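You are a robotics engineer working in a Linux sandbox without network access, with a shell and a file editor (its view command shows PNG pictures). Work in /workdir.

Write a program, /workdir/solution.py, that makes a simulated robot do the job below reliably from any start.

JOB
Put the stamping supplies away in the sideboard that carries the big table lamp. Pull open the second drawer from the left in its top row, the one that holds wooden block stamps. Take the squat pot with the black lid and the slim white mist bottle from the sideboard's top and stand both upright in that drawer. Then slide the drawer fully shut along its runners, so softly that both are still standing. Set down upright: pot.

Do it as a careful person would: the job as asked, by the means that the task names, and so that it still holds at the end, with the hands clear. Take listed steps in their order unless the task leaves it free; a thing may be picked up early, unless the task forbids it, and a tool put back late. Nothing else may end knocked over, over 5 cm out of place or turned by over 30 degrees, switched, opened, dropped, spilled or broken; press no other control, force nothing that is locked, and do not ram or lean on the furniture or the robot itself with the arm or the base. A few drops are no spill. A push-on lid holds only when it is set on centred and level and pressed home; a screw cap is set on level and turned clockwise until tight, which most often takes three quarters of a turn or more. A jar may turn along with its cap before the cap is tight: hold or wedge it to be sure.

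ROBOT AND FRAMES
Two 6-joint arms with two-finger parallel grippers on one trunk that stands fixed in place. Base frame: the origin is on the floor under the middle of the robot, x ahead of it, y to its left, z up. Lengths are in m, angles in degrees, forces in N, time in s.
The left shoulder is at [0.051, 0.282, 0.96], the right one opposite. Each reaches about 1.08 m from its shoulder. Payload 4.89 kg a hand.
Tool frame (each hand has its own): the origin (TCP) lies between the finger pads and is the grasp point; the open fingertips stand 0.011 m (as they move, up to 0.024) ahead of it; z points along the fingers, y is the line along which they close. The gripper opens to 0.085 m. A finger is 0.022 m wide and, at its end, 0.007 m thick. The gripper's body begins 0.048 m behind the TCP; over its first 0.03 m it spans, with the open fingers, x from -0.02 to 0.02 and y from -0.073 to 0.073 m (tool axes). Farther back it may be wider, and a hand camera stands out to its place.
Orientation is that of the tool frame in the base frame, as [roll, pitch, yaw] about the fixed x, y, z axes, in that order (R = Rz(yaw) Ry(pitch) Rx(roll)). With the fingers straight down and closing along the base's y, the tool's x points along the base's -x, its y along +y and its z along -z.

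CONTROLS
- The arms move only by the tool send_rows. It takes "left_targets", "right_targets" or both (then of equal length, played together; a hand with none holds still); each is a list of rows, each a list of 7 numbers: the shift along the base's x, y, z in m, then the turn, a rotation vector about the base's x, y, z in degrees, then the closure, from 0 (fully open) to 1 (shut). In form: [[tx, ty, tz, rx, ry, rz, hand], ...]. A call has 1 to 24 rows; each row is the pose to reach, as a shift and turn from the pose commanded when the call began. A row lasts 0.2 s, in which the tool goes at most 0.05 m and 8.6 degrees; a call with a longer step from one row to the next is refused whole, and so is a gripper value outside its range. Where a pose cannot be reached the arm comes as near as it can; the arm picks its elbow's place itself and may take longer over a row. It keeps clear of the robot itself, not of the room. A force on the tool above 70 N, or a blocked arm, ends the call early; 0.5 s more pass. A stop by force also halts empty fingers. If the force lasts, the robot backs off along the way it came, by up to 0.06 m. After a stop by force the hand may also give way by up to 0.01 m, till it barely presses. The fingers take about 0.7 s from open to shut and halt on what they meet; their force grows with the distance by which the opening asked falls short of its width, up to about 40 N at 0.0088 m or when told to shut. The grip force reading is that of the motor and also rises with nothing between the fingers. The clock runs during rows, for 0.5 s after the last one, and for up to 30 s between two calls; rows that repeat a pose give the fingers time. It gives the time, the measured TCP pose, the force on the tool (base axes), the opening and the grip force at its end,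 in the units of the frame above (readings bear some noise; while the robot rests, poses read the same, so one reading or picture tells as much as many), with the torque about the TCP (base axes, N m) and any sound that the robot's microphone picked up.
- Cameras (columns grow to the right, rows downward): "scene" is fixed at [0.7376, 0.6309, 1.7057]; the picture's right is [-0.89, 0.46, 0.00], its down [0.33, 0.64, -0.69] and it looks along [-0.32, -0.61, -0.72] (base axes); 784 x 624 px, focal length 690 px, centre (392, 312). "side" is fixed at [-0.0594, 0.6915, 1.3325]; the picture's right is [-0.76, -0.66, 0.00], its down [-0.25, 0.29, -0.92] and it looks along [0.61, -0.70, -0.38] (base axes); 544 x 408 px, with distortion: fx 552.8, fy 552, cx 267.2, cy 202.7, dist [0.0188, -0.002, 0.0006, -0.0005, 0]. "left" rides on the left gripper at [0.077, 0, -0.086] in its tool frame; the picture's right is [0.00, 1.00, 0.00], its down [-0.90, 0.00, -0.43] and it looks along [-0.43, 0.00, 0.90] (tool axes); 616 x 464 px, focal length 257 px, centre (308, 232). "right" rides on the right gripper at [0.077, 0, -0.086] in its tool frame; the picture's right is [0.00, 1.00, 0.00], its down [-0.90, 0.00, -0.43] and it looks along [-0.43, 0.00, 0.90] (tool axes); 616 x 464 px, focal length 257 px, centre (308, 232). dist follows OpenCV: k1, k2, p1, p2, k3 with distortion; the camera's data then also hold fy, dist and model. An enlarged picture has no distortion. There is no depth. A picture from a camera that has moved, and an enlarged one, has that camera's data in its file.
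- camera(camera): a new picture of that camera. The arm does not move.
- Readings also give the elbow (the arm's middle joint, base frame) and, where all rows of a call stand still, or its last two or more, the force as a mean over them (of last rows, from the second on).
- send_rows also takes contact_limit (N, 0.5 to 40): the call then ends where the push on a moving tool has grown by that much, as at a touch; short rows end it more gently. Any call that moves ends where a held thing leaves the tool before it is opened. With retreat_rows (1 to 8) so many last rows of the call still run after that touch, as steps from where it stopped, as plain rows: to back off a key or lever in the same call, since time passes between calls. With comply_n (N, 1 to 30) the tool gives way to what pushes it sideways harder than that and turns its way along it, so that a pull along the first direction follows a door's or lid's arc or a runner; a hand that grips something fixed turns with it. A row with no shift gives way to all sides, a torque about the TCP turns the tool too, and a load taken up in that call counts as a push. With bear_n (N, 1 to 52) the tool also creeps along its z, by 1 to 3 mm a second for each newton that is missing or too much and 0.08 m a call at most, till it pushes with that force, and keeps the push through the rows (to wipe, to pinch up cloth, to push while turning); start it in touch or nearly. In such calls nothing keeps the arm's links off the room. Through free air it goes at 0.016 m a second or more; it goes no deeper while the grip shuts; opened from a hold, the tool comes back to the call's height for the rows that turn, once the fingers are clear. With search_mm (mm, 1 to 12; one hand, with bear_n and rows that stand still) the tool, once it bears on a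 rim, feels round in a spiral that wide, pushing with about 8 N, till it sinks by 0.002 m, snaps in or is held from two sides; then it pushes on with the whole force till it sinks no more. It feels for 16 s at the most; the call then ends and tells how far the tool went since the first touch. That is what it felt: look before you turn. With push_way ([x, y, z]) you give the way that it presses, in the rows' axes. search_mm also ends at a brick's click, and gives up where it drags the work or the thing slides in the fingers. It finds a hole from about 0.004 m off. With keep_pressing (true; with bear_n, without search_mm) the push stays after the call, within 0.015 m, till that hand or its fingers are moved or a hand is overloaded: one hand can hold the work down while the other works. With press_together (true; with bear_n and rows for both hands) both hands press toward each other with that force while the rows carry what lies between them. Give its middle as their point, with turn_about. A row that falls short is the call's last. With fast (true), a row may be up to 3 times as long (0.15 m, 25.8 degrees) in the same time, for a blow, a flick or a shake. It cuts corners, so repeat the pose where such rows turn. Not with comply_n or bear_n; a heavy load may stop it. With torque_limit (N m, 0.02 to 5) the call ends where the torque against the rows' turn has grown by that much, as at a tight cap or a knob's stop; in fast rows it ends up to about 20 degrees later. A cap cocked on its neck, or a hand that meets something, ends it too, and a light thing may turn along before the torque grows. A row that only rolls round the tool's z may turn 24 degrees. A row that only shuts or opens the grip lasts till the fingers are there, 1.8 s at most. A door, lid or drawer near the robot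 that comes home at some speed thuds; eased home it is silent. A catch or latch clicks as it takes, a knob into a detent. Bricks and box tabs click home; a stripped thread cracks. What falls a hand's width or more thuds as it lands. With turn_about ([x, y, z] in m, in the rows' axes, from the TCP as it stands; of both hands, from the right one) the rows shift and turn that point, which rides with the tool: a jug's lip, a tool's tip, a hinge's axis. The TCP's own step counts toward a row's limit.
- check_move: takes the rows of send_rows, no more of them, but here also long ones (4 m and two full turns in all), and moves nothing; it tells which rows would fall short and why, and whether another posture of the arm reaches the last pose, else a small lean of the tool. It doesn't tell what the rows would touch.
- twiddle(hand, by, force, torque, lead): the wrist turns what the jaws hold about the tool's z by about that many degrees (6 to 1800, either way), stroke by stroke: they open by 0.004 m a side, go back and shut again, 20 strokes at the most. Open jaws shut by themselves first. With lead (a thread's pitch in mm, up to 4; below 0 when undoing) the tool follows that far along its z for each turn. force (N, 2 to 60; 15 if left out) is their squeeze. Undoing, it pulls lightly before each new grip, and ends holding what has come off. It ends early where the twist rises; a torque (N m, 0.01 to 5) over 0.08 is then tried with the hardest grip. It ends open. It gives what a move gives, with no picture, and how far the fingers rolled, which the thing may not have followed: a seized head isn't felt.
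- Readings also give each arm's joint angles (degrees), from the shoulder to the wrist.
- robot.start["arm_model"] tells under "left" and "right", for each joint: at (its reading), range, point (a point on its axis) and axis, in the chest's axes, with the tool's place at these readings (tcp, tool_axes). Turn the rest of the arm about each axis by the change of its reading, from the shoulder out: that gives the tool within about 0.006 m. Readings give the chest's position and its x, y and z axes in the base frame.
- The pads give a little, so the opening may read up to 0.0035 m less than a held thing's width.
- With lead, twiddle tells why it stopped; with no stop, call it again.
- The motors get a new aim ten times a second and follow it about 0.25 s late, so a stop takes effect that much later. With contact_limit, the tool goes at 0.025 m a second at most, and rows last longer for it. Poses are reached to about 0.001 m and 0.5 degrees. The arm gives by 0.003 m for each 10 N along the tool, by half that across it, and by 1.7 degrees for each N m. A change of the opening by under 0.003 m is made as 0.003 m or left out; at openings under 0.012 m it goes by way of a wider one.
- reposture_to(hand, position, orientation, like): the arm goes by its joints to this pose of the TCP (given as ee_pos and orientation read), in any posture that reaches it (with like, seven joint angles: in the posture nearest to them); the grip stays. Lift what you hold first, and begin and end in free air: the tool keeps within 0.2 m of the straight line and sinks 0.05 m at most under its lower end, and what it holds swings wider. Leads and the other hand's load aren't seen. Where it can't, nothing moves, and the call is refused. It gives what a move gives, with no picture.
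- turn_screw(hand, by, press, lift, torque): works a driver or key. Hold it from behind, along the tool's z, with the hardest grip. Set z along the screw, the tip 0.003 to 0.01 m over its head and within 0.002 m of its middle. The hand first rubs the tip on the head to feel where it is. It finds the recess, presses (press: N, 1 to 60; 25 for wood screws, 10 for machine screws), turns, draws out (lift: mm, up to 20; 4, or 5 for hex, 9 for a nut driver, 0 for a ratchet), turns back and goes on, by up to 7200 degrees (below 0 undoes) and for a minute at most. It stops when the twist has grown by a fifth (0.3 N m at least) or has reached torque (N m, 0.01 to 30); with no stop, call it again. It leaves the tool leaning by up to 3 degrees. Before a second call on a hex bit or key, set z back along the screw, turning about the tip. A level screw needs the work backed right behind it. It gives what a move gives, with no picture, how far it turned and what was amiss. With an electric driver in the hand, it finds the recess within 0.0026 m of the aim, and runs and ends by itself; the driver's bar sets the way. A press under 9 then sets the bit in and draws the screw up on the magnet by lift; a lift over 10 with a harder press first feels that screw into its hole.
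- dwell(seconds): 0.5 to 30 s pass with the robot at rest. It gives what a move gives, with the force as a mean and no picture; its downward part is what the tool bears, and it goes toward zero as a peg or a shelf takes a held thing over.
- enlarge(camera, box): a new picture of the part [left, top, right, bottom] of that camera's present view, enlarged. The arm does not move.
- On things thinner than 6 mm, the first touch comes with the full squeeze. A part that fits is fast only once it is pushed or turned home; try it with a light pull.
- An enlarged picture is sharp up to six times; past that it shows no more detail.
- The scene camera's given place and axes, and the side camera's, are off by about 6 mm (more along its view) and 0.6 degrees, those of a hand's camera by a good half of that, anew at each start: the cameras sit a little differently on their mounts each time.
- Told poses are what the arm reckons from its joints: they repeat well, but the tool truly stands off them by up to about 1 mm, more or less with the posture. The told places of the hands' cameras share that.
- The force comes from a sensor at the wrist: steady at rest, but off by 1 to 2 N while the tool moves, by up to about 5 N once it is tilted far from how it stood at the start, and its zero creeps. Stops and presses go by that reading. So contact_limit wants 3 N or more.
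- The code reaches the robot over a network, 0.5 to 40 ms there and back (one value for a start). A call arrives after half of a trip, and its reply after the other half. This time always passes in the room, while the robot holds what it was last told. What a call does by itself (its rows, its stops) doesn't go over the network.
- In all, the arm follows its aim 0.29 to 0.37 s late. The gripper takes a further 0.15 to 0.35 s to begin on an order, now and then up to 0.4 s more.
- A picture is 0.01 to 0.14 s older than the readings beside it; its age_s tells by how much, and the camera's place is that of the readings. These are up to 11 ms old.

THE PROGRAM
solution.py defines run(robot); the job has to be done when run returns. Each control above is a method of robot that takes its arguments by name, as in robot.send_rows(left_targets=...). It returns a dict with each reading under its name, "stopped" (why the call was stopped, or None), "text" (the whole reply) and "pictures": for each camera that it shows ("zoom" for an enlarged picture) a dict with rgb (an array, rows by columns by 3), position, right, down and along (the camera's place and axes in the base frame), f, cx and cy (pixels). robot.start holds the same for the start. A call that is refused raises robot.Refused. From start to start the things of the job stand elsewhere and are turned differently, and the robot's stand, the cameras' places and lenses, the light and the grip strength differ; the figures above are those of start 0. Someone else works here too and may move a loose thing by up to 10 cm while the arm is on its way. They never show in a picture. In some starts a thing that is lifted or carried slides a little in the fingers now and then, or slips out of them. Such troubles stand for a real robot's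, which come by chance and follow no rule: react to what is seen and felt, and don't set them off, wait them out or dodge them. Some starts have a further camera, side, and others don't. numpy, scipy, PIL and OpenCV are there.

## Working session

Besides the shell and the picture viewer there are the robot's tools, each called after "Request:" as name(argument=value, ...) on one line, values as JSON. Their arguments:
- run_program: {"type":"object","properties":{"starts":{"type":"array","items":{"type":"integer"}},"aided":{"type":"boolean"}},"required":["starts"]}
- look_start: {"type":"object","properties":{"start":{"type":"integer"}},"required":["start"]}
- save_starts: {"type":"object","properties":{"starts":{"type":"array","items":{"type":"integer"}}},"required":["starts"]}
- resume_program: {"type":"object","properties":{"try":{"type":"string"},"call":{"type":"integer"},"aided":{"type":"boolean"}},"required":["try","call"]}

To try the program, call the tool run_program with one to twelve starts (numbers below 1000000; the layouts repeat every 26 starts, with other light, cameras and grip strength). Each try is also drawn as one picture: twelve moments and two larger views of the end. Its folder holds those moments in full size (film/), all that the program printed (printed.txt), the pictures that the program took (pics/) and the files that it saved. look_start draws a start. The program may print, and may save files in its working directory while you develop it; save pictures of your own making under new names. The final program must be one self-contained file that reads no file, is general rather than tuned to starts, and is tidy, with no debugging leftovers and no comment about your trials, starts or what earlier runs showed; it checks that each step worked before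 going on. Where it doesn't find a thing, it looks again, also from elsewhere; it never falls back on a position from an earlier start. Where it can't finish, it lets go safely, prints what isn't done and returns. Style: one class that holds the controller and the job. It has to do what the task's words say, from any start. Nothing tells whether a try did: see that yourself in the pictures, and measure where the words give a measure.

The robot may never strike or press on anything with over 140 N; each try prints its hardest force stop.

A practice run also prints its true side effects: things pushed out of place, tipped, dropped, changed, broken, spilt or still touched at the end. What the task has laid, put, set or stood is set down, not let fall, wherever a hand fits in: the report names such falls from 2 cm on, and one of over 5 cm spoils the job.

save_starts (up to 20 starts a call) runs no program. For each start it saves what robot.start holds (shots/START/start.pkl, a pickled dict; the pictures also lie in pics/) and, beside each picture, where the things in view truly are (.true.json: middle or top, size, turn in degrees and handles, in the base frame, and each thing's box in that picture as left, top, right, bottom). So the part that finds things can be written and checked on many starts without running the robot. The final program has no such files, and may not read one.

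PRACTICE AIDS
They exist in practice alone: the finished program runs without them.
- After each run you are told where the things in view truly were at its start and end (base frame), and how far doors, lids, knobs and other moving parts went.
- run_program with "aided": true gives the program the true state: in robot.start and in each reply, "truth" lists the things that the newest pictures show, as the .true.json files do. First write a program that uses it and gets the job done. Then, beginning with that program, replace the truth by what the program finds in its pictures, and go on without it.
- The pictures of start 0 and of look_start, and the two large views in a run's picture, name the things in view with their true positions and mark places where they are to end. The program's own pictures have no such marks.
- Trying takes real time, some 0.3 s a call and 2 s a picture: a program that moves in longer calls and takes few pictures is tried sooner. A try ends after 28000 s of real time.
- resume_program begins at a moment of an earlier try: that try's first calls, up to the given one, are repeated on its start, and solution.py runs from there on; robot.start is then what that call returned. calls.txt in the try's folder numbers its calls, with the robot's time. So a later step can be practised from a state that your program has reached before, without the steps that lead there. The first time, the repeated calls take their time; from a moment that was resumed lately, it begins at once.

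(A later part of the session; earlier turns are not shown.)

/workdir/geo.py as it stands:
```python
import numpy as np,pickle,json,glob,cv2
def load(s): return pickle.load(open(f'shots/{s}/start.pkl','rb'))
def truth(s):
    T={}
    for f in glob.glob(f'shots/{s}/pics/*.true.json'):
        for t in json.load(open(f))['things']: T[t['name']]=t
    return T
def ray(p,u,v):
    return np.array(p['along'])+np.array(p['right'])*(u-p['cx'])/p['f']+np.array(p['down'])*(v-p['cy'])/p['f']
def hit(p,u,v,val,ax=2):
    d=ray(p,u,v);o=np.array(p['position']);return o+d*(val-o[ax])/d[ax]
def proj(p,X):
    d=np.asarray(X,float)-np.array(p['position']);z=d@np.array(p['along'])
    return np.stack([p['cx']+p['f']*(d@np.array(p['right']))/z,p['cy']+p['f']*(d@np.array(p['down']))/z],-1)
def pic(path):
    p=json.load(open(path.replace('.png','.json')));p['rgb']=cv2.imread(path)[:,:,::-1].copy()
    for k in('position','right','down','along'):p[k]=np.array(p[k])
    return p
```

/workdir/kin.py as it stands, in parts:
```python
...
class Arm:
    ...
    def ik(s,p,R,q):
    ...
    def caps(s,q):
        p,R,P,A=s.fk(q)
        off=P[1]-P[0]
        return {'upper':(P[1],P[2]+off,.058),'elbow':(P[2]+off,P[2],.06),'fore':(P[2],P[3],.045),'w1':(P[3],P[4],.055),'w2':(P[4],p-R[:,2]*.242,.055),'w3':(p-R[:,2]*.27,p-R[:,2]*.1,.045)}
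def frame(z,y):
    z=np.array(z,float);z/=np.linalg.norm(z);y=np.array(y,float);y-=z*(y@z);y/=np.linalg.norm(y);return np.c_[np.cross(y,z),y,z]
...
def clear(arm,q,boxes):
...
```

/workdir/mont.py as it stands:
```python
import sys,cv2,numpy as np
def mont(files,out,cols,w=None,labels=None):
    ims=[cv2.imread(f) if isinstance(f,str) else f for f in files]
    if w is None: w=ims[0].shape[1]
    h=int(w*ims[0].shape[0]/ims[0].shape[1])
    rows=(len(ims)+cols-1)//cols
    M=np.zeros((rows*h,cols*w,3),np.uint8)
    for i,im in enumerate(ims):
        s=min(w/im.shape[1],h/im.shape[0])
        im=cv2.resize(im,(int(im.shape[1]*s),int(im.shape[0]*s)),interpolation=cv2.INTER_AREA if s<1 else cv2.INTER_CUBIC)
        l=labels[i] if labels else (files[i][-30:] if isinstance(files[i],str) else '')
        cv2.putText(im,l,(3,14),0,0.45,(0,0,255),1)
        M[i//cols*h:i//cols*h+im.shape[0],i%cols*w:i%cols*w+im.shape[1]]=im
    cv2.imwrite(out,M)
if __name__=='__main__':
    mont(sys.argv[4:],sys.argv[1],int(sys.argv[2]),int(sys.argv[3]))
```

```bash
cd /workdir; cat > t2.py <<'E'
from kin import *
np.set_printoptions(precision=0,suppress=True)
arm=Arm('left')
for a in (35,50,60):
  for psi in (0,20,40):
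    A,S=np.radians([a,psi])
    z=np.cos(S)*np.array([np.cos(A),0,-np.sin(A)])+np.sin(S)*np.array([0,1,0]);c=np.array([np.sin(A),0,np.cos(A)])
    R=frame(z,c)
    print('a',a,'psi',psi,'camside',np.round(R[:,0],2).tolist())
    for hx,hy,op in((.608,.332,0),(.508,.232,0.25),(.508,.332,0.25)):
        boxes={'mast':((-.095,-.02,.8),(-.05,.02,1.6)),'plat':((-.13,-.54,0),(.175,.54,.8)),'side':((hx+.018,-2,0),(2,2,.95)),'dr':((hx+.03-op,hy-.175,.77),(2,hy+.175,.93))}
        q,e=arm.ik(np.array([hx-op,hy,.86]),R,[30,0,130,150,100,-40])
        C=arm.caps(q);a_,b_,_=C['upper'];U=a_+np.linspace(0,1,30)[:,None]*(b_-a_)
        d=min(np.linalg.norm(U[:,None]-(C[k][0]+np.linspace(0,1,10)[:,None]*(C[k][1]-C[k][0]))[None],axis=-1).min() for k in('w1','w2','w3'))
        print('   ',hx-op,hy,q,round(e,3),clear(arm,q,boxes),round(d-.11,3))
E
python3 t2.py
```

```text
a 35 psi 0 camside [-0.0, 1.0, 0.0]
    0.608 0.332 [ -8.  35. 140. 230.  84. -94.] 0.0 {'mast': (0.235, 'upper'), 'plat': (0.102, 'upper'), 'side': (0.055, 'w3'), 'dr': (0.067, 'w3')} 0.114
    0.258 0.232 [ 45.  58. 164. 273. 125. -60.] 0.053 {'mast': (0.162, 'upper'), 'plat': (0.039, 'w1'), 'side': (0.259, 'elbow'), 'dr': (0.041, 'w3')} -0.055
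    0.258 0.332 [-170.  112.  164.  273.   48. -175.] 0.67 {'mast': (0.366, 'w1'), 'plat': (-0.022, 'fore'), 'side': (0.384, 'upper'), 'dr': (0.154, 'upper')} -0.049
a 35 psi 20 camside [-0.28, 0.94, 0.2]
    0.608 0.332 [  6.  37. 134. 225. 115. -86.] 0.0 {'mast': (0.222, 'upper'), 'plat': (0.102, 'upper'), 'side': (0.05, 'w3'), 'dr': (0.062, 'w3')} 0.145
    0.258 0.232 [ 58.  19. 161. 193. 146. -28.] 0.0 {'mast': (0.111, 'w3'), 'plat': (0.069, 'w3'), 'side': (0.3, 'w3'), 'dr': (0.062, 'w3')} 0.017
    0.258 0.332 [ 36. 112. 164. 273. 137. -60.] 0.307 {'mast': (0.189, 'upper'), 'plat': (-0.045, 'w3'), 'side': (0.092, 'elbow'), 'dr': (-0.06, 'elbow')} -0.05
a 35 psi 40 camside [-0.53, 0.77, 0.37]
    0.608 0.332 [ 15.  42. 125. 212. 141. -76.] 0.0 {'mast': (0.219, 'upper'), 'plat': (0.102, 'upper'), 'side': (0.036, 'w3'), 'dr': (0.048, 'w3')} 0.2
    0.258 0.232 [ 60.  11. 146. 129. 150.   8.] 0.0 {'mast': (0.099, 'w3'), 'plat': (0.061, 'w3'), 'side': (0.286, 'w3'), 'dr': (0.048, 'w3')} 0.107
    0.258 0.332 [ 47.  17. 164. 178. 154. -19.] 0.013 {'mast': (0.151, 'w3'), 'plat': (0.064, 'w3'), 'side': (0.279, 'w3'), 'dr': (0.041, 'w3')} -0.002
a 50 psi 0 camside [-0.0, 1.0, 0.0]
    0.608 0.332 [ -7.  23. 137. 200.  86. -95.] 0.0 {'mast': (0.234, 'upper'), 'plat': (0.102, 'upper'), 'side': (0.037, 'w3'), 'dr': (0.05, 'w3')} 0.159
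    0.258 0.232 [ 33.   3. 164. 211. 111. -63.] 0.095 {'mast': (0.206, 'w2'), 'plat': (0.102, 'upper'), 'side': (0.238, 'w3'), 'dr': (0.018, 'w3')} -0.002
    0.258 0.332 [ -65.  -95.  155.   47.   49. -153.] 0.212 {'mast': (-0.06, 'elbow'), 'plat': (0.063, 'elbow'), 'side': (0.222, 'w3'), 'dr': (0.019, 'w3')} -0.024
a 50 psi 20 camside [-0.22, 0.94, 0.26]
    0.608 0.332 [  5.  27. 131. 197. 113. -86.] 0.0 {'mast': (0.222, 'upper'), 'plat': (0.102, 'upper'), 'side': (0.033, 'w3'), 'dr': (0.045, 'w3')} 0.184
    0.258 0.232 [ 50.   1. 159. 170. 133. -36.] 0.0 {'mast': (0.143, 'w3'), 'plat': (0.089, 'w3'), 'side': (0.283, 'w3'), 'dr': (0.045, 'w3')} 0.032
    0.258 0.332 [ 25.  -4. 164. 202. 124. -67.] 0.136 {'mast': (0.221, 'elbow'), 'plat': (0.102, 'upper'), 'side': (0.213, 'w3'), 'dr': (0.021, 'w3')} -0.002
a 50 psi 40 camside [-0.41, 0.77, 0.49]
    0.608 0.332 [ 14.  33. 124. 186. 138. -74.] 0.0 {'mast': (0.219, 'upper'), 'plat': (0.102, 'upper'), 'side': (0.022, 'w3'), 'dr': (0.034, 'w3')} 0.217
    0.258 0.232 [ 55.   6. 145. 129. 141. -10.] 0.0 {'mast': (0.132, 'w2'), 'plat': (0.078, 'w3'), 'side': (0.272, 'w3'), 'dr': (0.034, 'w3')} 0.114
    0.258 0.332 [ 41.   1. 163. 159. 144. -32.] 0.0 {'mast': (0.178, 'w3'), 'plat': (0.078, 'w3'), 'side': (0.272, 'w3'), 'dr': (0.034, 'w3')} 0.008
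a 60 psi 0 camside [-0.0, 1.0, 0.0]
    0.608 0.332 [ -6.  19. 132. 181.  87. -95.] 0.0 {'mast': (0.233, 'upper'), 'plat': (0.102, 'upper'), 'side': (0.023, 'w3'), 'dr': (0.037, 'w3')} 0.181
    0.258 0.232 [ 26. -19. 164. 177. 103. -67.] 0.051 {'mast': (0.218, 'w1'), 'plat': (0.102, 'upper'), 'side': (0.249, 'w3'), 'dr': (0.026, 'w3')} -0.002
    0.258 0.332 [ -70.  -95.  154.   45.   61. -159.] 0.17 {'mast': (-0.06, 'elbow'), 'plat': (0.063, 'elbow'), 'side': (0.239, 'w3'), 'dr': (0.024, 'w3')} -0.041
a 60 psi 20 camside [-0.17, 0.94, 0.3]
    0.608 0.332 [  5.  23. 128. 179. 112. -86.] 0.0 {'mast': (0.222, 'upper'), 'plat': (0.102, 'upper'), 'side': (0.02, 'w3'), 'dr': (0.033, 'w3')} 0.201
    0.258 0.232 [ 45.  -7. 156. 156. 125. -42.] 0.0 {'mast': (0.172, 'w3'), 'plat': (0.101, 'w3'), 'side': (0.27, 'w3'), 'dr': (0.033, 'w3')} 0.05
    0.258 0.332 [ 19. -26. 164. 167. 118. -71.] 0.081 {'mast': (0.219, 'upper'), 'plat': (0.102, 'upper'), 'side': (0.234, 'w3'), 'dr': (0.026, 'w3')} -0.002
a 60 psi 40 camside [-0.32, 0.77, 0.56]
    0.608 0.332 [ 13.  30. 121. 169. 135. -74.] 0.0 {'mast': (0.219, 'upper'), 'plat': (0.102, 'upper'), 'side': (0.011, 'w3'), 'dr': (0.023, 'w3')} 0.227
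    0.258 0.232 [ 51.   3. 143. 125. 135. -19.] 0.0 {'mast': (0.148, 'w2'), 'plat': (0.089, 'w3'), 'side': (0.261, 'w3'), 'dr': (0.023, 'w3')} 0.125
    0.258 0.332 [ 36.  -6. 160. 147. 138. -40.] 0.0 {'mast': (0.199, 'w2'), 'plat': (0.089, 'w3'), 'side': (0.261, 'w3'), 'dr': (0.023, 'w3')} 0.026
```

```bash
cd /workdir; python3 -c "
from geo import *
np.set_printoptions(precision=3,suppress=True)
p=load(0)['pictures']['left']
for uv in [(468,165),(505,0)]: print('wall',uv,hit(p,*uv,0.))
p=load(15)['pictures']['left']
print('left end',hit(p,586,278,.95),hit(p,560,385,.95))
p=load(1)['pictures']['right']
print('right end',hit(p,90,272,.95),hit(p,130,335,.95),'back',hit(p,308,401,.95), 'typew',hit(p,100,298,.96),hit(p,125,360,.96))
"
cat > base.py <<'E'
import numpy as np, cv2
from scipy.spatial.transform import Rotation as Rot
np.set_printoptions(precision=4,suppress=True,linewidth=160)
def frame(z,y):
    z=np.array(z,float);z/=np.linalg.norm(z);y=np.array(y,float);y=y-z*(y@z);y/=np.linalg.norm(y);return np.c_[np.cross(y,z),y,z]
class B:
    def __init__(s,robot):
        s.r=robot;s.s=dict(robot.start);s.grip={h:(0. if s.s[h+'_width']>.083 else 1.) for h in('left','right')};s.T={};s.up(robot.start)
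    def up(s,rep):
        s.s.update({k:v for k,v in rep.items()})
        for t in rep.get('truth',[]) or []: s.T[t['name']]=t
        return rep
    def pose(s,h): return np.array(s.s[h+'_ee_pos']),Rot.from_euler('xyz',s.s[h+'_orientation'],degrees=True).as_matrix()
    def rows(s,h,p,R,g,step,turn):
        p0,R0=s.pose(h);p=p0 if p is None else np.array(p,float);R=R0 if R is None else R
        rv=Rot.from_matrix(R@R0.T).as_rotvec(degrees=True)
        n=int(max(1,np.ceil(np.linalg.norm(p-p0)/step),np.ceil(np.linalg.norm(rv)/turn)))
        return [[*((p-p0)*k/n),*(rv*k/n),g] for k in range(1,n+1)]
    def go(s,h,p=None,R=None,g=None,step=.04,turn=7.,**kw):
        if g is not None: s.grip[h]=g
        p0,R0=s.pose(h);p=p0 if p is None else p;R=R0 if R is None else R
        while True:
            rows=s.rows(h,p,R,s.grip[h],step,turn)
            rep=s.up(s.r.send_rows(**{h+'_targets':[[float(x) for x in r] for r in rows[:24]]},**kw))
            if len(rows)<=24 or rep['stopped']: break
        s.log(h,rep);return rep
    def fingers(s,h,g):
        s.grip[h]=g;rep=s.up(s.r.send_rows(**{h+'_targets':[[0,0,0,0,0,0,g]]}));s.log(h,rep);return rep
    def log(s,h,rep):
        print('t',rep['t'],h,rep[h+'_ee_pos'],rep[h+'_orientation'],'F',rep[h+'_force'],'M',rep[h+'_moment'],'w',rep[h+'_width'],rep[h+'_grasp_force'],'q',rep[h+'_joint angles'],'STOP' if rep['stopped'] else '',rep['stopped'] or '',list(rep.get('pictures',{})))
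    def cam(s,c): return s.up(s.r.camera(camera=c))['pictures'][c]
def handle_R(a=42,psi=35):
    A,S=np.radians([a,psi])
    return frame(np.cos(S)*np.array([np.cos(A),0,-np.sin(A)])+np.sin(S)*np.array([0,1,0]),[np.sin(A),0,np.cos(A)])
DOWN=frame([0,0,-1],[0,1,0])
E
cat > e1.py <<'E'
def run(robot):
    b=B(robot)
    print(robot.start.get('truth'))
    H=np.array(b.T['lamp sideboard second upper drawer']['handles'][0])
    rep=b.go('left',[.33,.6,1.25],frame([.1,-.35,-1],[0,1,0]));print(rep['text'],rep.keys())
    R=handle_R()
    b.go('right',[H[0]-.14,H[1]-.2,1.05],R,g=.55)
    b.cam('right')
    b.go('right',H-R[:,2]*.08,R)
    b.cam('right');b.cam('left');b.cam('scene');b.cam('side')
    b.go('right',H-[.003,0,0],R,step=.01,contact_limit=10)
    b.cam('right')
    rep=b.fingers('right',1.);print(rep['text'])
    b.cam('right');b.cam('left')
    for k in range(5):
        p,_=b.pose('right')
        rep=b.go('right',p-[.05,0,0],step=.01)
        print(rep['text'].split('chest')[-1])
    b.cam('left');b.cam('scene');b.cam('side')
    b.fingers('right',.55)
    p,_=b.pose('right')
    b.go('right',p-R[:,2]*.04,step=.02)
    b.go('right',[p[0],p[1]-.05,1.08])
    b.go('right',[H[0]-.1,H[1],1.08],DOWN,g=0)
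    b.cam('right');b.cam('left')
    print(b.T)
E
cat base.py e1.py > solution.py
```

```text
wall (468, 165) [0.669 1.047 0.   ]
wall (505, 0) [0.04  1.022 0.   ]
left end [0.569 0.71  0.95 ] [0.893 0.796 0.95 ]
right end [ 0.627 -0.626  0.95 ] [ 0.791 -0.599  0.95 ] back [ 1.023 -0.212  0.95 ] typew [ 0.681 -0.618  0.96 ] [ 0.857 -0.624  0.96 ]
```

Request:
run_program(starts=[3], aided=true)

```text
start 3: the program ran to its end; ended at 24 s after 27 calls; force stops 0; side effects: none; picture: runs/003_start3/film.png
truly, at the start (base frame, m): lamp sideboard second upper drawer middle [0.66, 0.282, 0.813], slid to 0.0 (shut 0.0, open 0.26); primer pot middle [0.588, -0.439, 0.984], turned -39.0 degrees; ink mist bottle middle [0.704, -0.368, 1.017], turned -59.0 degrees; table lamp middle [0.74, 0.255, 1.162], turned -90.0 degrees; table lamp cord middle [0.72, 0.447, 0.964]; table lamp switch middle [0.739, 0.129, 1.01], turned to -12.0 degrees (shut -12.0, open 12.0); lamp sideboard third upper drawer middle [0.66, -0.081, 0.813], slid to 0.0 (shut 0.0, open 0.26)
truly, at the end (base frame, m): lamp sideboard second upper drawer middle [0.503, 0.282, 0.813], slid to 0.1568 (shut 0.0, open 0.26); primer pot middle [0.588, -0.439, 0.984], turned -39.0 degrees; lamp sideboard second upper drawer top [0.543, 0.282, 0.763], turned -90.0 degrees; ink mist bottle middle [0.704, -0.368, 1.017], turned -59.0 degrees; fern block stamp middle [0.613, 0.24, 0.805], turned -90.0 degrees; star block stamp middle [0.613, 0.32, 0.805], turned -90.0 degrees; flower block stamp middle [0.612, 0.244, 0.777], turned -90.0 degrees; flower block stamp middle [0.613, 0.175, 0.805], turned -90.0 degrees; flower block stamp middle [0.614, 0.319, 0.777], turned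 -90.0 degrees; flower block stamp middle [0.613, 0.175, 0.777], turned -90.0 degrees; star block stamp middle [0.613, 0.39, 0.805], turned -90.0 degrees; star block stamp middle [0.613, 0.39, 0.777], turned -94.0 degrees; slate paperweight middle [0.6, 0.73, 0.954], turned -80.0 degrees; lamp sideboard second lower drawer middle [0.66, 0.282, 0.635], slid to 0.0 (shut 0.0, open 0.26); table lamp cord middle [0.72, 0.447, 0.964]; clay ornament middle [0.71, 0.65, 1.036], turned -90.0 degrees
truly, parts that move: lamp sideboard second upper drawer slides from 0 (shut) to 260 (open) mm: 0 at the start, 0 to 156.8 on the way, 156.8 at the end; table lamp switch turns from -12 (shut) to 12 (open) degrees: -12 at the start, -12 to -12 on the way, -12 at the end; lamp sideboard third upper drawer slides from 0 (shut) to 260 (open) mm: 0 at the start, 0 to 0 on the way, 0 at the end; lamp sideboard second lower drawer slides from 0 (shut) to 260 (open) mm: 0 at the start, 0 to 0 on the way, 0 at the end; lamp sideboard first upper drawer slides from 0 (shut) to 260 (open) mm: 0 at the start, 0 to 0 on the way, 0 at the end
-39.0, 'tilt': 0, 'foot_top_z': [0.95, 1.018]}, 'ink mist bottle': {'name': 'ink mist bottle', 'centre': [0.704, -0.368, 1.017], 'size': [0.042, 0.042, 0.135], 'yaw': -59.0, 'tilt': 0, 'foot_top_z': [0.95, 1.085]}, 'table lamp': {'name': 'table lamp', 'centre': [0.74, 0.255, 1.162], 'size': [0.52, 0.23, 0.425], 'yaw': -90.0, 'tilt': 0, 'foot_top_z': [0.95, 1.375]}, 'table lamp cord': {'name': 'table lamp cord', 'centre': [0.72, 0.447, 0.964], 'corners': [[0.75, 0.5, 0.996], [0.721, 0.505, 0.964], [0.679, 0.42, 0.953], [0.76, 0.376, 0.97]], 'top_z': 1.003}, 'table lamp switch': {'name': 'table lamp switch', 'centre': [0.739, 0.129, 1.01], 'handles': [[0.738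, 0.125, 1.01]], 'moves': 'turns', 'axis': [0.0, 0.0, 1.0], 'pivot': [0.74, 0.132, 1.01], 'now': -12.0, 'shut_open': [-12.0, 12.0]}, 'lamp sideboard third upper drawer': {'name': 'lamp sideboard third upper drawer', 'centre': [0.66, -0.081, 0.813], 'handles': [[0.508, -0.08, 0.86]], 'moves': 'slides', 'axis': [-1.0, 0.0, 0.0], 'now': 0.0, 'shut_open': [0.0, 0.26]}, 'slate paperweight': {'name': 'slate paperweight', 'centre': [0.6, 0.73, 0.954], 'size': [0.08, 0.05, 0.008], 'yaw': -80.0, 'tilt': 0, 'foot_top_z': [0.95, 0.958]}, 'clay ornament': {'name': 'clay ornament', 'centre': [0.71, 0.65, 1.036], 'size': [0.088, 0.088, 0.172], 'yaw': -90.0, 'tilt': 0, 'foot_top_z': [0.95, 1.122]}, 'lamp sideboard second lower drawer': {'name': 'lamp sideboard second lower drawer', 'centre': [0.66, 0.282, 0.635], 'handles': [[0.508, 0.282, 0.682]], 'moves': 'slides', 'axis': [-1.0, 0.0, 0.0], 'now': 0.0, 'shut_open': [0.0, 0.26]}, 'table lamp plug': {'name': 'table lamp plug', 'centre': [0.78, 0.5, 0.985], 'size': [0.036, 0.04, 0.043], 'yaw': -90.0, 'tilt': 0, 'foot_top_z': [0.963, 1.006]}, 'lamp sideboard first upper drawer': {'name': 'lamp sideboard first upper drawer', 'centre': [0.66, 0.645, 0.813], 'handles': [[0.508, 0.645, 0.86]], 'moves': 'slides', 'axis': [-1.0, 0.0, 0.0], 'now': 0.0, 'shut_open': [0.0, 0.26]}, 'star block stamp': {'name': 'star block stamp', 'centre': [0.613, 0.39, 0.777], 'size': [0.048, 0.048, 0.028], 'yaw': -94.0, 'tilt': 0, 'foot_top_z': [0.763, 0.791]}, 'fern block stamp': {'name': 'fern block stamp', 'centre': [0.613, 0.24, 0.805], 'size': [0.048, 0.048, 0.028], 'yaw': -90.0, 'tilt': 0, 'foot_top_z': [0.791, 0.819]}, 'flower block stamp': {'name': 'flower block stamp', 'centre': [0.613, 0.175, 0.777], 'size': [0.048, 0.048, 0.028], 'yaw': -90.0, 'tilt':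 0, 'foot_top_z': [0.763, 0.791]}}
```

```bash
cd /workdir; ls runs/003_start3 runs/003_start3/pics; cut -c1-330 runs/003_start3/printed.txt | grep -E '^t [0-9]|sound|stop|dict_keys'; cat runs/003_start3/calls.txt | head -8
```

```text
runs/003_start3:
calls.txt
film
film.png
pics
printed.txt
solution.py

runs/003_start3/pics:
000_left.json
000_left.png
000_right.json
000_right.png
000_scene.json
000_scene.png
000_side.json
000_side.png
004_right.json
004_right.png
006_right.json
006_right.png
007_left.json
007_left.png
008_scene.json
008_scene.png
009_side.json
009_side.png
011_right.json
011_right.png
014_right.json
014_right.png
015_left.json
015_left.png
022_left.json
022_left.png
023_scene.json
023_scene.png
024_side.json
024_side.png
030_right.json
030_right.png
031_left.json
031_left.png
t 2.4 left [0.3295, 0.5999, 1.2497] [-160.7, 5.8, -180.0] F [1.2, -0.3, -0.5] M [-0.02, 0.15, -0.05] w 0.0851 0.1 q [-68.5, -17.9, 0.0, 86.9, 52.8, 77.9, -71.2]   []
chest axes: [[1.0, 0.0001, 0.0], [-0.0001, 1.0, -0.0002], [0.0, 0.0002, 1.0]] dict_keys(['stopped', 'text', 't', 'left_ee_pos', 'left_orientation', 'left_force', 'left_moment', 'left_width', 'left_grasp_force', 'left_joint angles', 'left_elbow', 'right_ee_pos', 'right_orientation', 'right_force', 'right_moment', 'right_width', '
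t 5.6 right [0.3679, 0.0814, 1.051] [126.3, -22.5, 117.4] F [0.2, 2.0, -2.5] M [0.1, -0.22, -0.11] w 0.038 0.0 q [46.4, 6.4, 0.0, 129.8, 193.0, 92.8, 119.0]   []
t 7.4 right [0.4591, 0.2365, 0.9028] [126.4, -22.4, 117.5] F [0.1, 1.4, -2.6] M [0.15, -0.22, -0.05] w 0.038 0.0 q [50.7, 41.9, 0.0, 103.8, 202.2, 96.3, 121.2]   []
t 11.3 right [0.5055, 0.2823, 0.8601] [126.6, -22.9, 117.5] F [0.6, 2.4, -2.5] M [0.06, -0.18, -0.09] w 0.038 0.0 q [49.9, 51.6, 0.0, 91.6, 199.8, 95.3, 121.2]   []
t 12.7 right [0.5071, 0.282, 0.8621] [126.5, -22.7, 117.7] F [5.1, 2.5, 1.1] M [-0.07, -0.19, 0.09] w 0.0115 32.2 q [49.8, 51.5, 0.0, 91.5, 199.6, 95.2, 120.9]   []
t 14.3 right [0.4606, 0.2822, 0.8623] [126.4, -22.6, 117.7] F [12.3, 3.3, 1.4] M [-0.09, 0.0, 0.36] w 0.0115 32.4 q [53.2, 49.8, 0.0, 95.6, 201.8, 98.1, 122.7]   []
t 15.9 right [0.4105, 0.282, 0.8621] [126.4, -22.6, 117.6] F [11.4, 3.1, 2.0] M [-0.17, -0.12, 0.12] w 0.0115 31.4 q [57.2, 48.3, 0.0, 99.3, 203.6, 101.5, 125.0]   []
t 17.5 right [0.36, 0.2821, 0.8622] [126.4, -22.6, 117.6] F [12.6, 3.0, 1.8] M [-0.13, -0.09, 0.18] w 0.0115 31.7 q [61.5, 47.0, 0.0, 102.3, 204.7, 105.1, 127.5]   []
t 18.5 right [0.3505, 0.2821, 0.8622] [126.5, -22.6, 117.5] F [12.4, 2.5, 1.7] M [-0.07, -0.27, 0.21] w 0.0115 32.5 q [62.4, 46.8, 0.0, 102.8, 204.8, 105.8, 128.0]   []
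t 19.3 right [0.3505, 0.2821, 0.8622] [126.5, -22.6, 117.5] F [12.3, 2.8, 2.2] M [-0.23, -0.25, -0.06] w 0.0115 32.1 q [62.4, 46.8, 0.0, 102.8, 204.8, 105.8, 128.0]   []
t 21.1 right [0.3506, 0.2821, 0.8622] [126.5, -22.5, 117.6] F [0.8, 2.1, -2.6] M [0.13, -0.18, -0.07] w 0.038 0.1 q [62.4, 46.8, 0.0, 102.8, 204.7, 105.7, 127.9]   []
t 22.1 right [0.3213, 0.2593, 0.8814] [126.7, -23.0, 117.6] F [0.5, 2.6, -2.1] M [0.05, -0.17, -0.12] w 0.038 0.0 q [63.9, 42.2, 0.0, 108.5, 205.7, 106.7, 129.2]   []
t 22.9 right [0.3216, 0.2575, 0.8886] [126.7, -22.9, 117.5] F [0.8, 1.8, -2.9] M [0.15, -0.22, -0.04] w 0.038 0.1 q [63.8, 41.3, 0.0, 108.7, 204.9, 106.6, 129.2]   []
t 24.4 right [0.3221, 0.2576, 0.8888] [126.7, -22.9, 117.6] F [0.3, 1.7, -2.5] M [0.14, -0.21, -0.07] w 0.0851 0.1 q [63.7, 41.2, 0.0, 108.7, 204.9, 106.6, 129.1]   []
1 2.4 s send_rows
2 5.6 s send_rows
3 5.6 s camera
4 7.4 s send_rows
5 7.4 s camera
6 7.4 s camera
7 7.4 s camera
8 7.4 s camera
```

View /workdir/runs/003_start3/film.png

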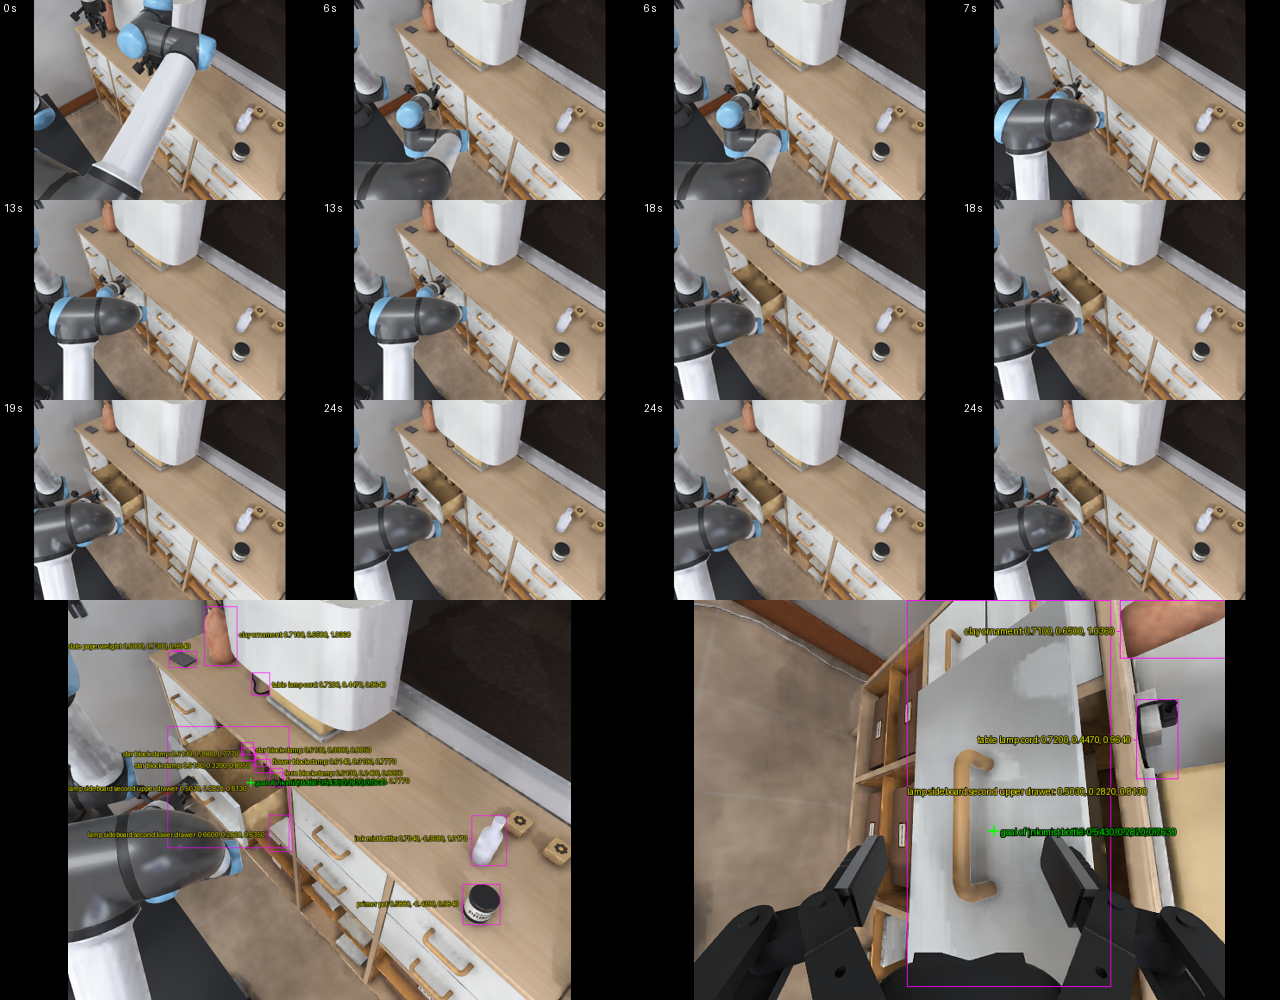

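```bash
cd /workdir; grep -vE '^(t [0-9]|left_|right_|t:|chest pos)' runs/003_start3/printed.txt | cut -c1-600 | sed -n 2,14p; cd runs/003_start3/pics; python3 /workdir/mont.py /workdir/v/a.png 3 520 006_right.png 014_right.png 007_left.png 022_left.png 009_side.png 024_side.png
```

```text
left joints allow a turn about the tool's z of: [100.0, -240.0]
chest axes: [[1.0, 0.0001, 0.0], [-0.0001, 1.0, -0.0002], [0.0, 0.0002, 1.0]] dict_keys(['stopped', 'text', 't', 'left_ee_pos', 'left_orientation', 'left_force', 'left_moment', 'left_width', 'left_grasp_force', 'left_joint angles', 'left_elbow', 'right_ee_pos', 'right_orientation', 'right_force', 'right_moment', 'right_width', 'right_grasp_force', 'right_joint angles', 'right_elbow', "left joints allow a turn about the tool's z of", 'chest position', 'chest axes', 'truth', 'pictures'])
right joints allow a turn about the tool's z of: [50.0, -290.0]
chest axes: [[1.0, 0.0, 0.0], [0.0, 1.0, 0.0], [0.0, 0.0, 1.0]]
 axes: [[1.0, 0.0, -0.0002], [0.0, 1.0, 0.0], [0.0002, 0.0, 1.0]]
 axes: [[1.0, 0.0, -0.0003], [0.0, 1.0, 0.0], [0.0003, 0.0, 1.0]]
 axes: [[1.0, 0.0, -0.0002], [0.0, 1.0, 0.0], [0.0002, 0.0, 1.0]]
 axes: [[1.0, 0.0, -0.0003], [0.0, 1.0, 0.0], [0.0003, 0.0, 1.0]]
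 axes: [[1.0, 0.0, -0.0002], [0.0, 1.0, 0.0], [0.0002, 0.0, 1.0]]
{'lamp sideboard second upper drawer': {'name': 'lamp sideboard second upper drawer', 'top': [0.543, 0.282, 0.763], 'size': [0.3, 0.26], 'yaw': -90.0}, 'primer pot': {'name': 'primer pot', 'centre': [0.588, -0.439, 0.984], 'size': [0.054, 0.051, 0.068], 'yaw': -39.0, 'tilt': 0, 'foot_top_z': [0.95, 1.018]}, 'ink mist bottle': {'name': 'ink mist bottle', 'centre': [0.704, -0.368, 1.017], 'size': [0.042, 0.042, 0.135], 'yaw': -59.0, 'tilt': 0, 'foot_top_z': [0.95, 1.085]}, 'table lamp': {'name': 'table lamp', 'centre': [0.74, 0.255, 1.162], 'size': [0.52, 0.23, 0.425], 'yaw': -90.0, 'tilt': 0, '
```

View /workdir/v/a.png

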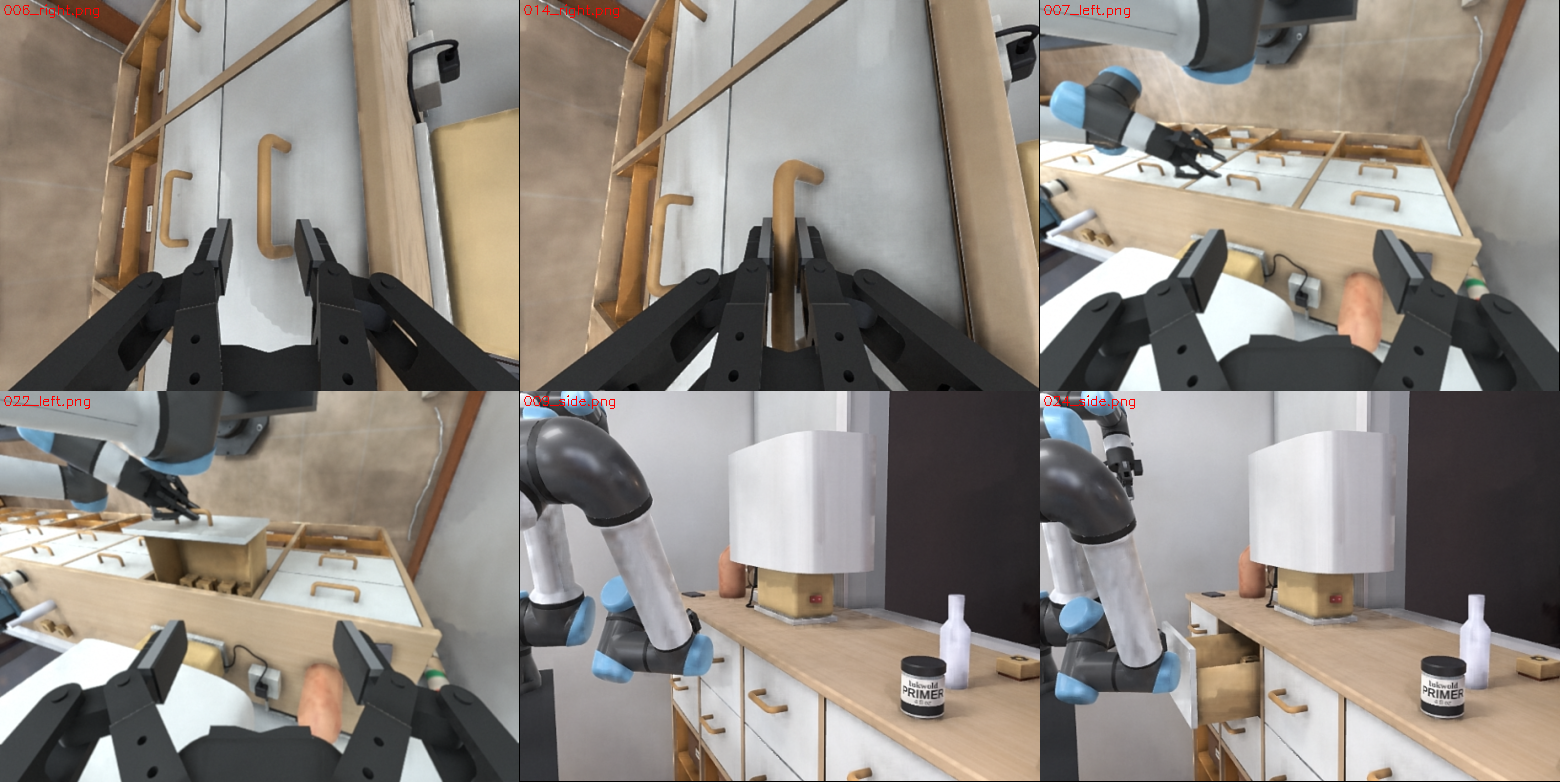

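```bash
cd /workdir; cat > e1.py <<'E'
def chk(b,h,way,g=1.):
    p0,R0=b.pose(h)
    rows=[[*map(float,np.array(p)-p0),*map(float,Rot.from_matrix(R@R0.T).as_rotvec(degrees=True)),g] for p,R in way]
    try: return b.r.check_move(**{h+'_targets':rows})
    except b.r.Refused as e: return {'text':'REF '+str(e)}
def run(robot):
    b=B(robot)
    H=np.array(b.T['lamp sideboard second upper drawer']['handles'][0])
    rep=b.go('left',[.33,.6,1.25],frame([.1,-.35,-1],[0,1,0]))
    R=handle_R()
    b.go('right',[H[0]-.14,H[1]-.2,1.05],R,g=.55)
    for a in (25,42,55):
      for psi in (35,50,65):
        R=handle_R(a,psi)
        rep=chk(b,'right',[([x,.282,.86],R) for x in np.arange(.5,.23,-.02)])
        print(a,psi,rep['text'][:700])
    print(rep)
E
cat base.py e1.py > solution.py
```

```text
(no output)
```

Request:
run_program(starts=[3], aided=true)

```text
start 3: the program ran to its end; ended at 6 s after 11 calls; force stops 0; side effects: none; picture: runs/004_start3/film.png
truly, at the start (base frame, m): lamp sideboard second upper drawer middle [0.66, 0.282, 0.813], slid to 0.0 (shut 0.0, open 0.26); primer pot middle [0.588, -0.439, 0.984], turned -39.0 degrees; ink mist bottle middle [0.704, -0.368, 1.017], turned -59.0 degrees; table lamp middle [0.74, 0.255, 1.162], turned -90.0 degrees; table lamp cord middle [0.72, 0.447, 0.964]; table lamp switch middle [0.739, 0.129, 1.01], turned to -12.0 degrees (shut -12.0, open 12.0); lamp sideboard third upper drawer middle [0.66, -0.081, 0.813], slid to 0.0 (shut 0.0, open 0.26)
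truly, at the end (base frame, m): lamp sideboard second upper drawer middle [0.66, 0.282, 0.813], slid to 0.0 (shut 0.0, open 0.26); primer pot middle [0.588, -0.439, 0.984], turned -39.0 degrees; ink mist bottle middle [0.704, -0.368, 1.017], turned -59.0 degrees; table lamp switch middle [0.739, 0.129, 1.01], turned to -12.0 degrees (shut -12.0, open 12.0); lamp sideboard third upper drawer middle [0.66, -0.081, 0.813], slid to 0.0 (shut 0.0, open 0.26); table lamp middle [0.74, 0.255, 1.162], turned -90.0 degrees; slate paperweight middle [0.6, 0.73, 0.954], turned -80.0 degrees; clay ornament middle [0.71, 0.65, 1.036], turned -90.0 degrees
truly, parts that move: lamp sideboard second upper drawer slides from 0 (shut) to 260 (open) mm: 0 at the start, 0 to 0 on the way, 0 at the end; table lamp switch turns from -12 (shut) to 12 (open) degrees: -12 at the start, -12 to -12 on the way, -12 at the end; lamp sideboard third upper drawer slides from 0 (shut) to 260 (open) mm: 0 at the start, 0 to 0 on the way, 0 at the end
th the tool turned by [-10.0, 6.0, 9.0] degrees about the base axes)
55 35 right hand would fall short: row 10, 11, 12, 13, 14 (row 10: the arm would meet the other arm; short by 0.015 m and 0.0 degrees; no clear posture reaches the last pose from here; it does with the tool turned by [12.0, 0.0, 9.0] degrees about the base axes)
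55 50 every row is in reach
55 65 right hand would fall short: row 13, 14 (row 13: the arm would meet the robot's body; short by 0.018 m and 0.0 degrees; no clear posture reaches the last pose from here; it does with the tool turned by [-8.0, 6.0, 11.0] degrees about the base axes)
{'stopped': None, 'text': "right hand would fall short: row 13, 14 (row 13: the arm would meet the robot's body; short by 0.018 m and 0.0 degrees; no clear posture reaches the last pose from here; it does with the tool turned by [-8.0, 6.0, 11.0] degrees about the base axes)", 'right hand would fall short': "row 13, 14 (row 13: the arm would meet the robot's body; short by 0.018 m and 0.0 degrees; no clear posture reaches the last pose from here; it does with the tool turned by [-8.0, 6.0, 11.0] degrees about the base axes)", 'truth': [{'name': 'lamp sideboard second upper drawer', 'centre': [0.66, 0.282, 0.813], 'handles': [[0.508, 0.282, 0.86]], 'moves': 'slides', 'axis': [-1.0, 0.0, 0.0], 'now': 0.0, 'shut_open': [0.0, 0.26]}, {'name': 'primer pot', 'centre': [0.588, -0.439, 0.984], 'size': [0.054, 0.051, 0.068], 'yaw': -39.0, 'tilt': 0, 'foot_top_z': [0.95, 1.018]}, {'name': 'ink mist bottle', 'centre': [0.704, -0.368, 1.017], 'size': [0.042, 0.042, 0.135], 'yaw': -59.0, 'tilt': 0, 'foot_top_z': [0.95, 1.085]}, {'name': 'table lamp switch', 'centre': [0.739, 0.129, 1.01], 'handles': [[0.738, 0.125, 1.01]], 'moves': 'turns', 'axis': [0.0, 0.0, 1.0], 'pivot': [0.74, 0.132, 1.01], 'now': -12.0, 'shut_open': [-12.0, 12.0]}, {'name': 'lamp sideboard third upper drawer', 'centre': [0.66, -0.081, 0.813], 'handles': [[0.508, -0.08, 0.86]], 'moves': 'slides', 'axis': [-1.0, 0.0, 0.0], 'now': 0.0, 'shut_open': [0.0, 0.26]}, {'name': 'table lamp', 'centre': [0.74, 0.255, 1.162], 'size': [0.52, 0.23,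 0.425], 'yaw': -90.0, 'tilt': 0, 'foot_top_z': [0.95, 1.375]}, {'name': 'slate paperweight', 'centre': [0.6, 0.73, 0.954], 'size': [0.08, 0.05, 0.008], 'yaw': -80.0, 'tilt': 0, 'foot_top_z': [0.95, 0.958]}, {'name': 'clay ornament', 'centre': [0.71, 0.65, 1.036], 'size': [0.088, 0.088, 0.172], 'yaw': -90.0, 'tilt': 0, 'foot_top_z': [0.95, 1.122]}], 'pictures': {}}
```

```bash
cd /workdir; cut -c1-260 runs/004_start3/printed.txt | sed -n 3,11p
```

```text
25 35 right hand would fall short: row 7, 8, 9, 10, 11, 12, 13, 14 (row 7: the arm would meet the robot's body; short by 0.016 m and 0.0 degrees; no clear posture reaches the last pose from here; it does with the tool turned by [-1.0, 9.0, 12.0] degrees about 
25 50 right hand would fall short: row 9, 10, 11, 12, 13, 14 (row 9: the arm would meet the robot's body; short by 0.02 m and 0.0 degrees; no clear posture reaches the last pose from here; it does with the tool turned by [-10.0, 10.0, 5.0] degrees about the ba
25 65 right hand would fall short: row 11, 12, 13, 14 (row 11: the arm would meet the robot's body; short by 0.008 m and 0.0 degrees; no clear posture reaches the last pose from here; it does with the tool turned by [-12.0, 6.0, 6.0] degrees about the base axe
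42 35 right hand would fall short: row 9, 10, 11, 12, 13, 14 (row 9: the arm would meet the other arm; short by 0.006 m and 0.0 degrees; no clear posture reaches the last pose from here; it does with the tool turned by [10.0, 0.0, 11.0] degrees about the base 
42 50 every row is in reach
42 65 right hand would fall short: row 12, 13, 14 (row 12: the arm would meet the robot's body; short by 0.019 m and 0.0 degrees; no clear posture reaches the last pose from here; it does with the tool turned by [-10.0, 6.0, 9.0] degrees about the base axes)
55 35 right hand would fall short: row 10, 11, 12, 13, 14 (row 10: the arm would meet the other arm; short by 0.015 m and 0.0 degrees; no clear posture reaches the last pose from here; it does with the tool turned by [12.0, 0.0, 9.0] degrees about the base axe
55 50 every row is in reach
55 65 right hand would fall short: row 13, 14 (row 13: the arm would meet the robot's body; short by 0.018 m and 0.0 degrees; no clear posture reaches the last pose from here; it does with the tool turned by [-8.0, 6.0, 11.0] degrees about the base axes)
```

```bash
cd /workdir; cat > e1.py <<'E'
def tilt_R(tau,az):
    t,a=np.radians([tau,az])
    return frame([np.sin(t)*np.cos(a),np.sin(t)*np.sin(a),-np.cos(t)],[-np.sin(a),np.cos(a),0])
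def run(robot):
    b=B(robot)
    H=np.array(b.T['lamp sideboard second upper drawer']['handles'][0])
    P=np.array(b.T['primer pot']['centre']);Q=np.array(b.T['ink mist bottle']['centre'])
    rep=b.go('left',[.4,.6,1.3],DOWN)
    rep=b.go('left',[.2,.72,1.3],tilt_R(0,60))
    R=handle_R(46,48)
    b.go('right',[H[0]-.14,H[1]-.2,1.05],R,g=.6)
    b.go('right',H-R[:,2]*.08,R)
    b.cam('right')
    b.go('right',H,R,step=.01,contact_limit=10)
    rep=b.fingers('right',1.)
    p,_=b.pose('right')
    rep=b.go('right',p-[.245,0,0],step=.015)
    b.cam('left');b.cam('right')
    b.fingers('right',.6)
    p,_=b.pose('right')
    b.go('right',p-R[:,2]*.04,step=.02)
    b.go('right',[p[0],p[1]-.05,1.08])
    b.go('right',[H[0]-.09,H[1],1.08],tilt_R(0,45),g=0)
    b.go('right',[H[0]-.09,H[1],1.08],tilt_R(0,90),g=0)
    b.cam('right')
    b.go('right',[H[0]-.09,H[1]-.1,1.08],tilt_R(25,90),g=0)
    b.cam('right')
    b.go('right',[H[0]-.03,H[1],1.1],tilt_R(0,0),g=0)
    b.cam('right')
    b.go('right',[.42,.2,1.1],tilt_R(0,0),g=0)
    b.go('left',[.42,.6,1.25],tilt_R(0,0))
    b.go('left',[.42,.5,1.2],frame([0,-1,-.3],[0,0,1])@Rot.from_euler('z',0,degrees=True).as_matrix())
    p=b.cam('left')
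    b.go('left',[.42,.6,1.25],tilt_R(0,0))
    b.go('right',[.45,-.3,1.25],tilt_R(20,0),g=0)
    b.cam('right')
    b.go('right',[Q[0]-.17,Q[1]+.05,1.1],tilt_R(50,0),g=0)
    b.cam('right')
    b.r.enlarge(camera='right',box=[150,50,450,275])
E
cat base.py e1.py > solution.py
```

```text
(no output)
```

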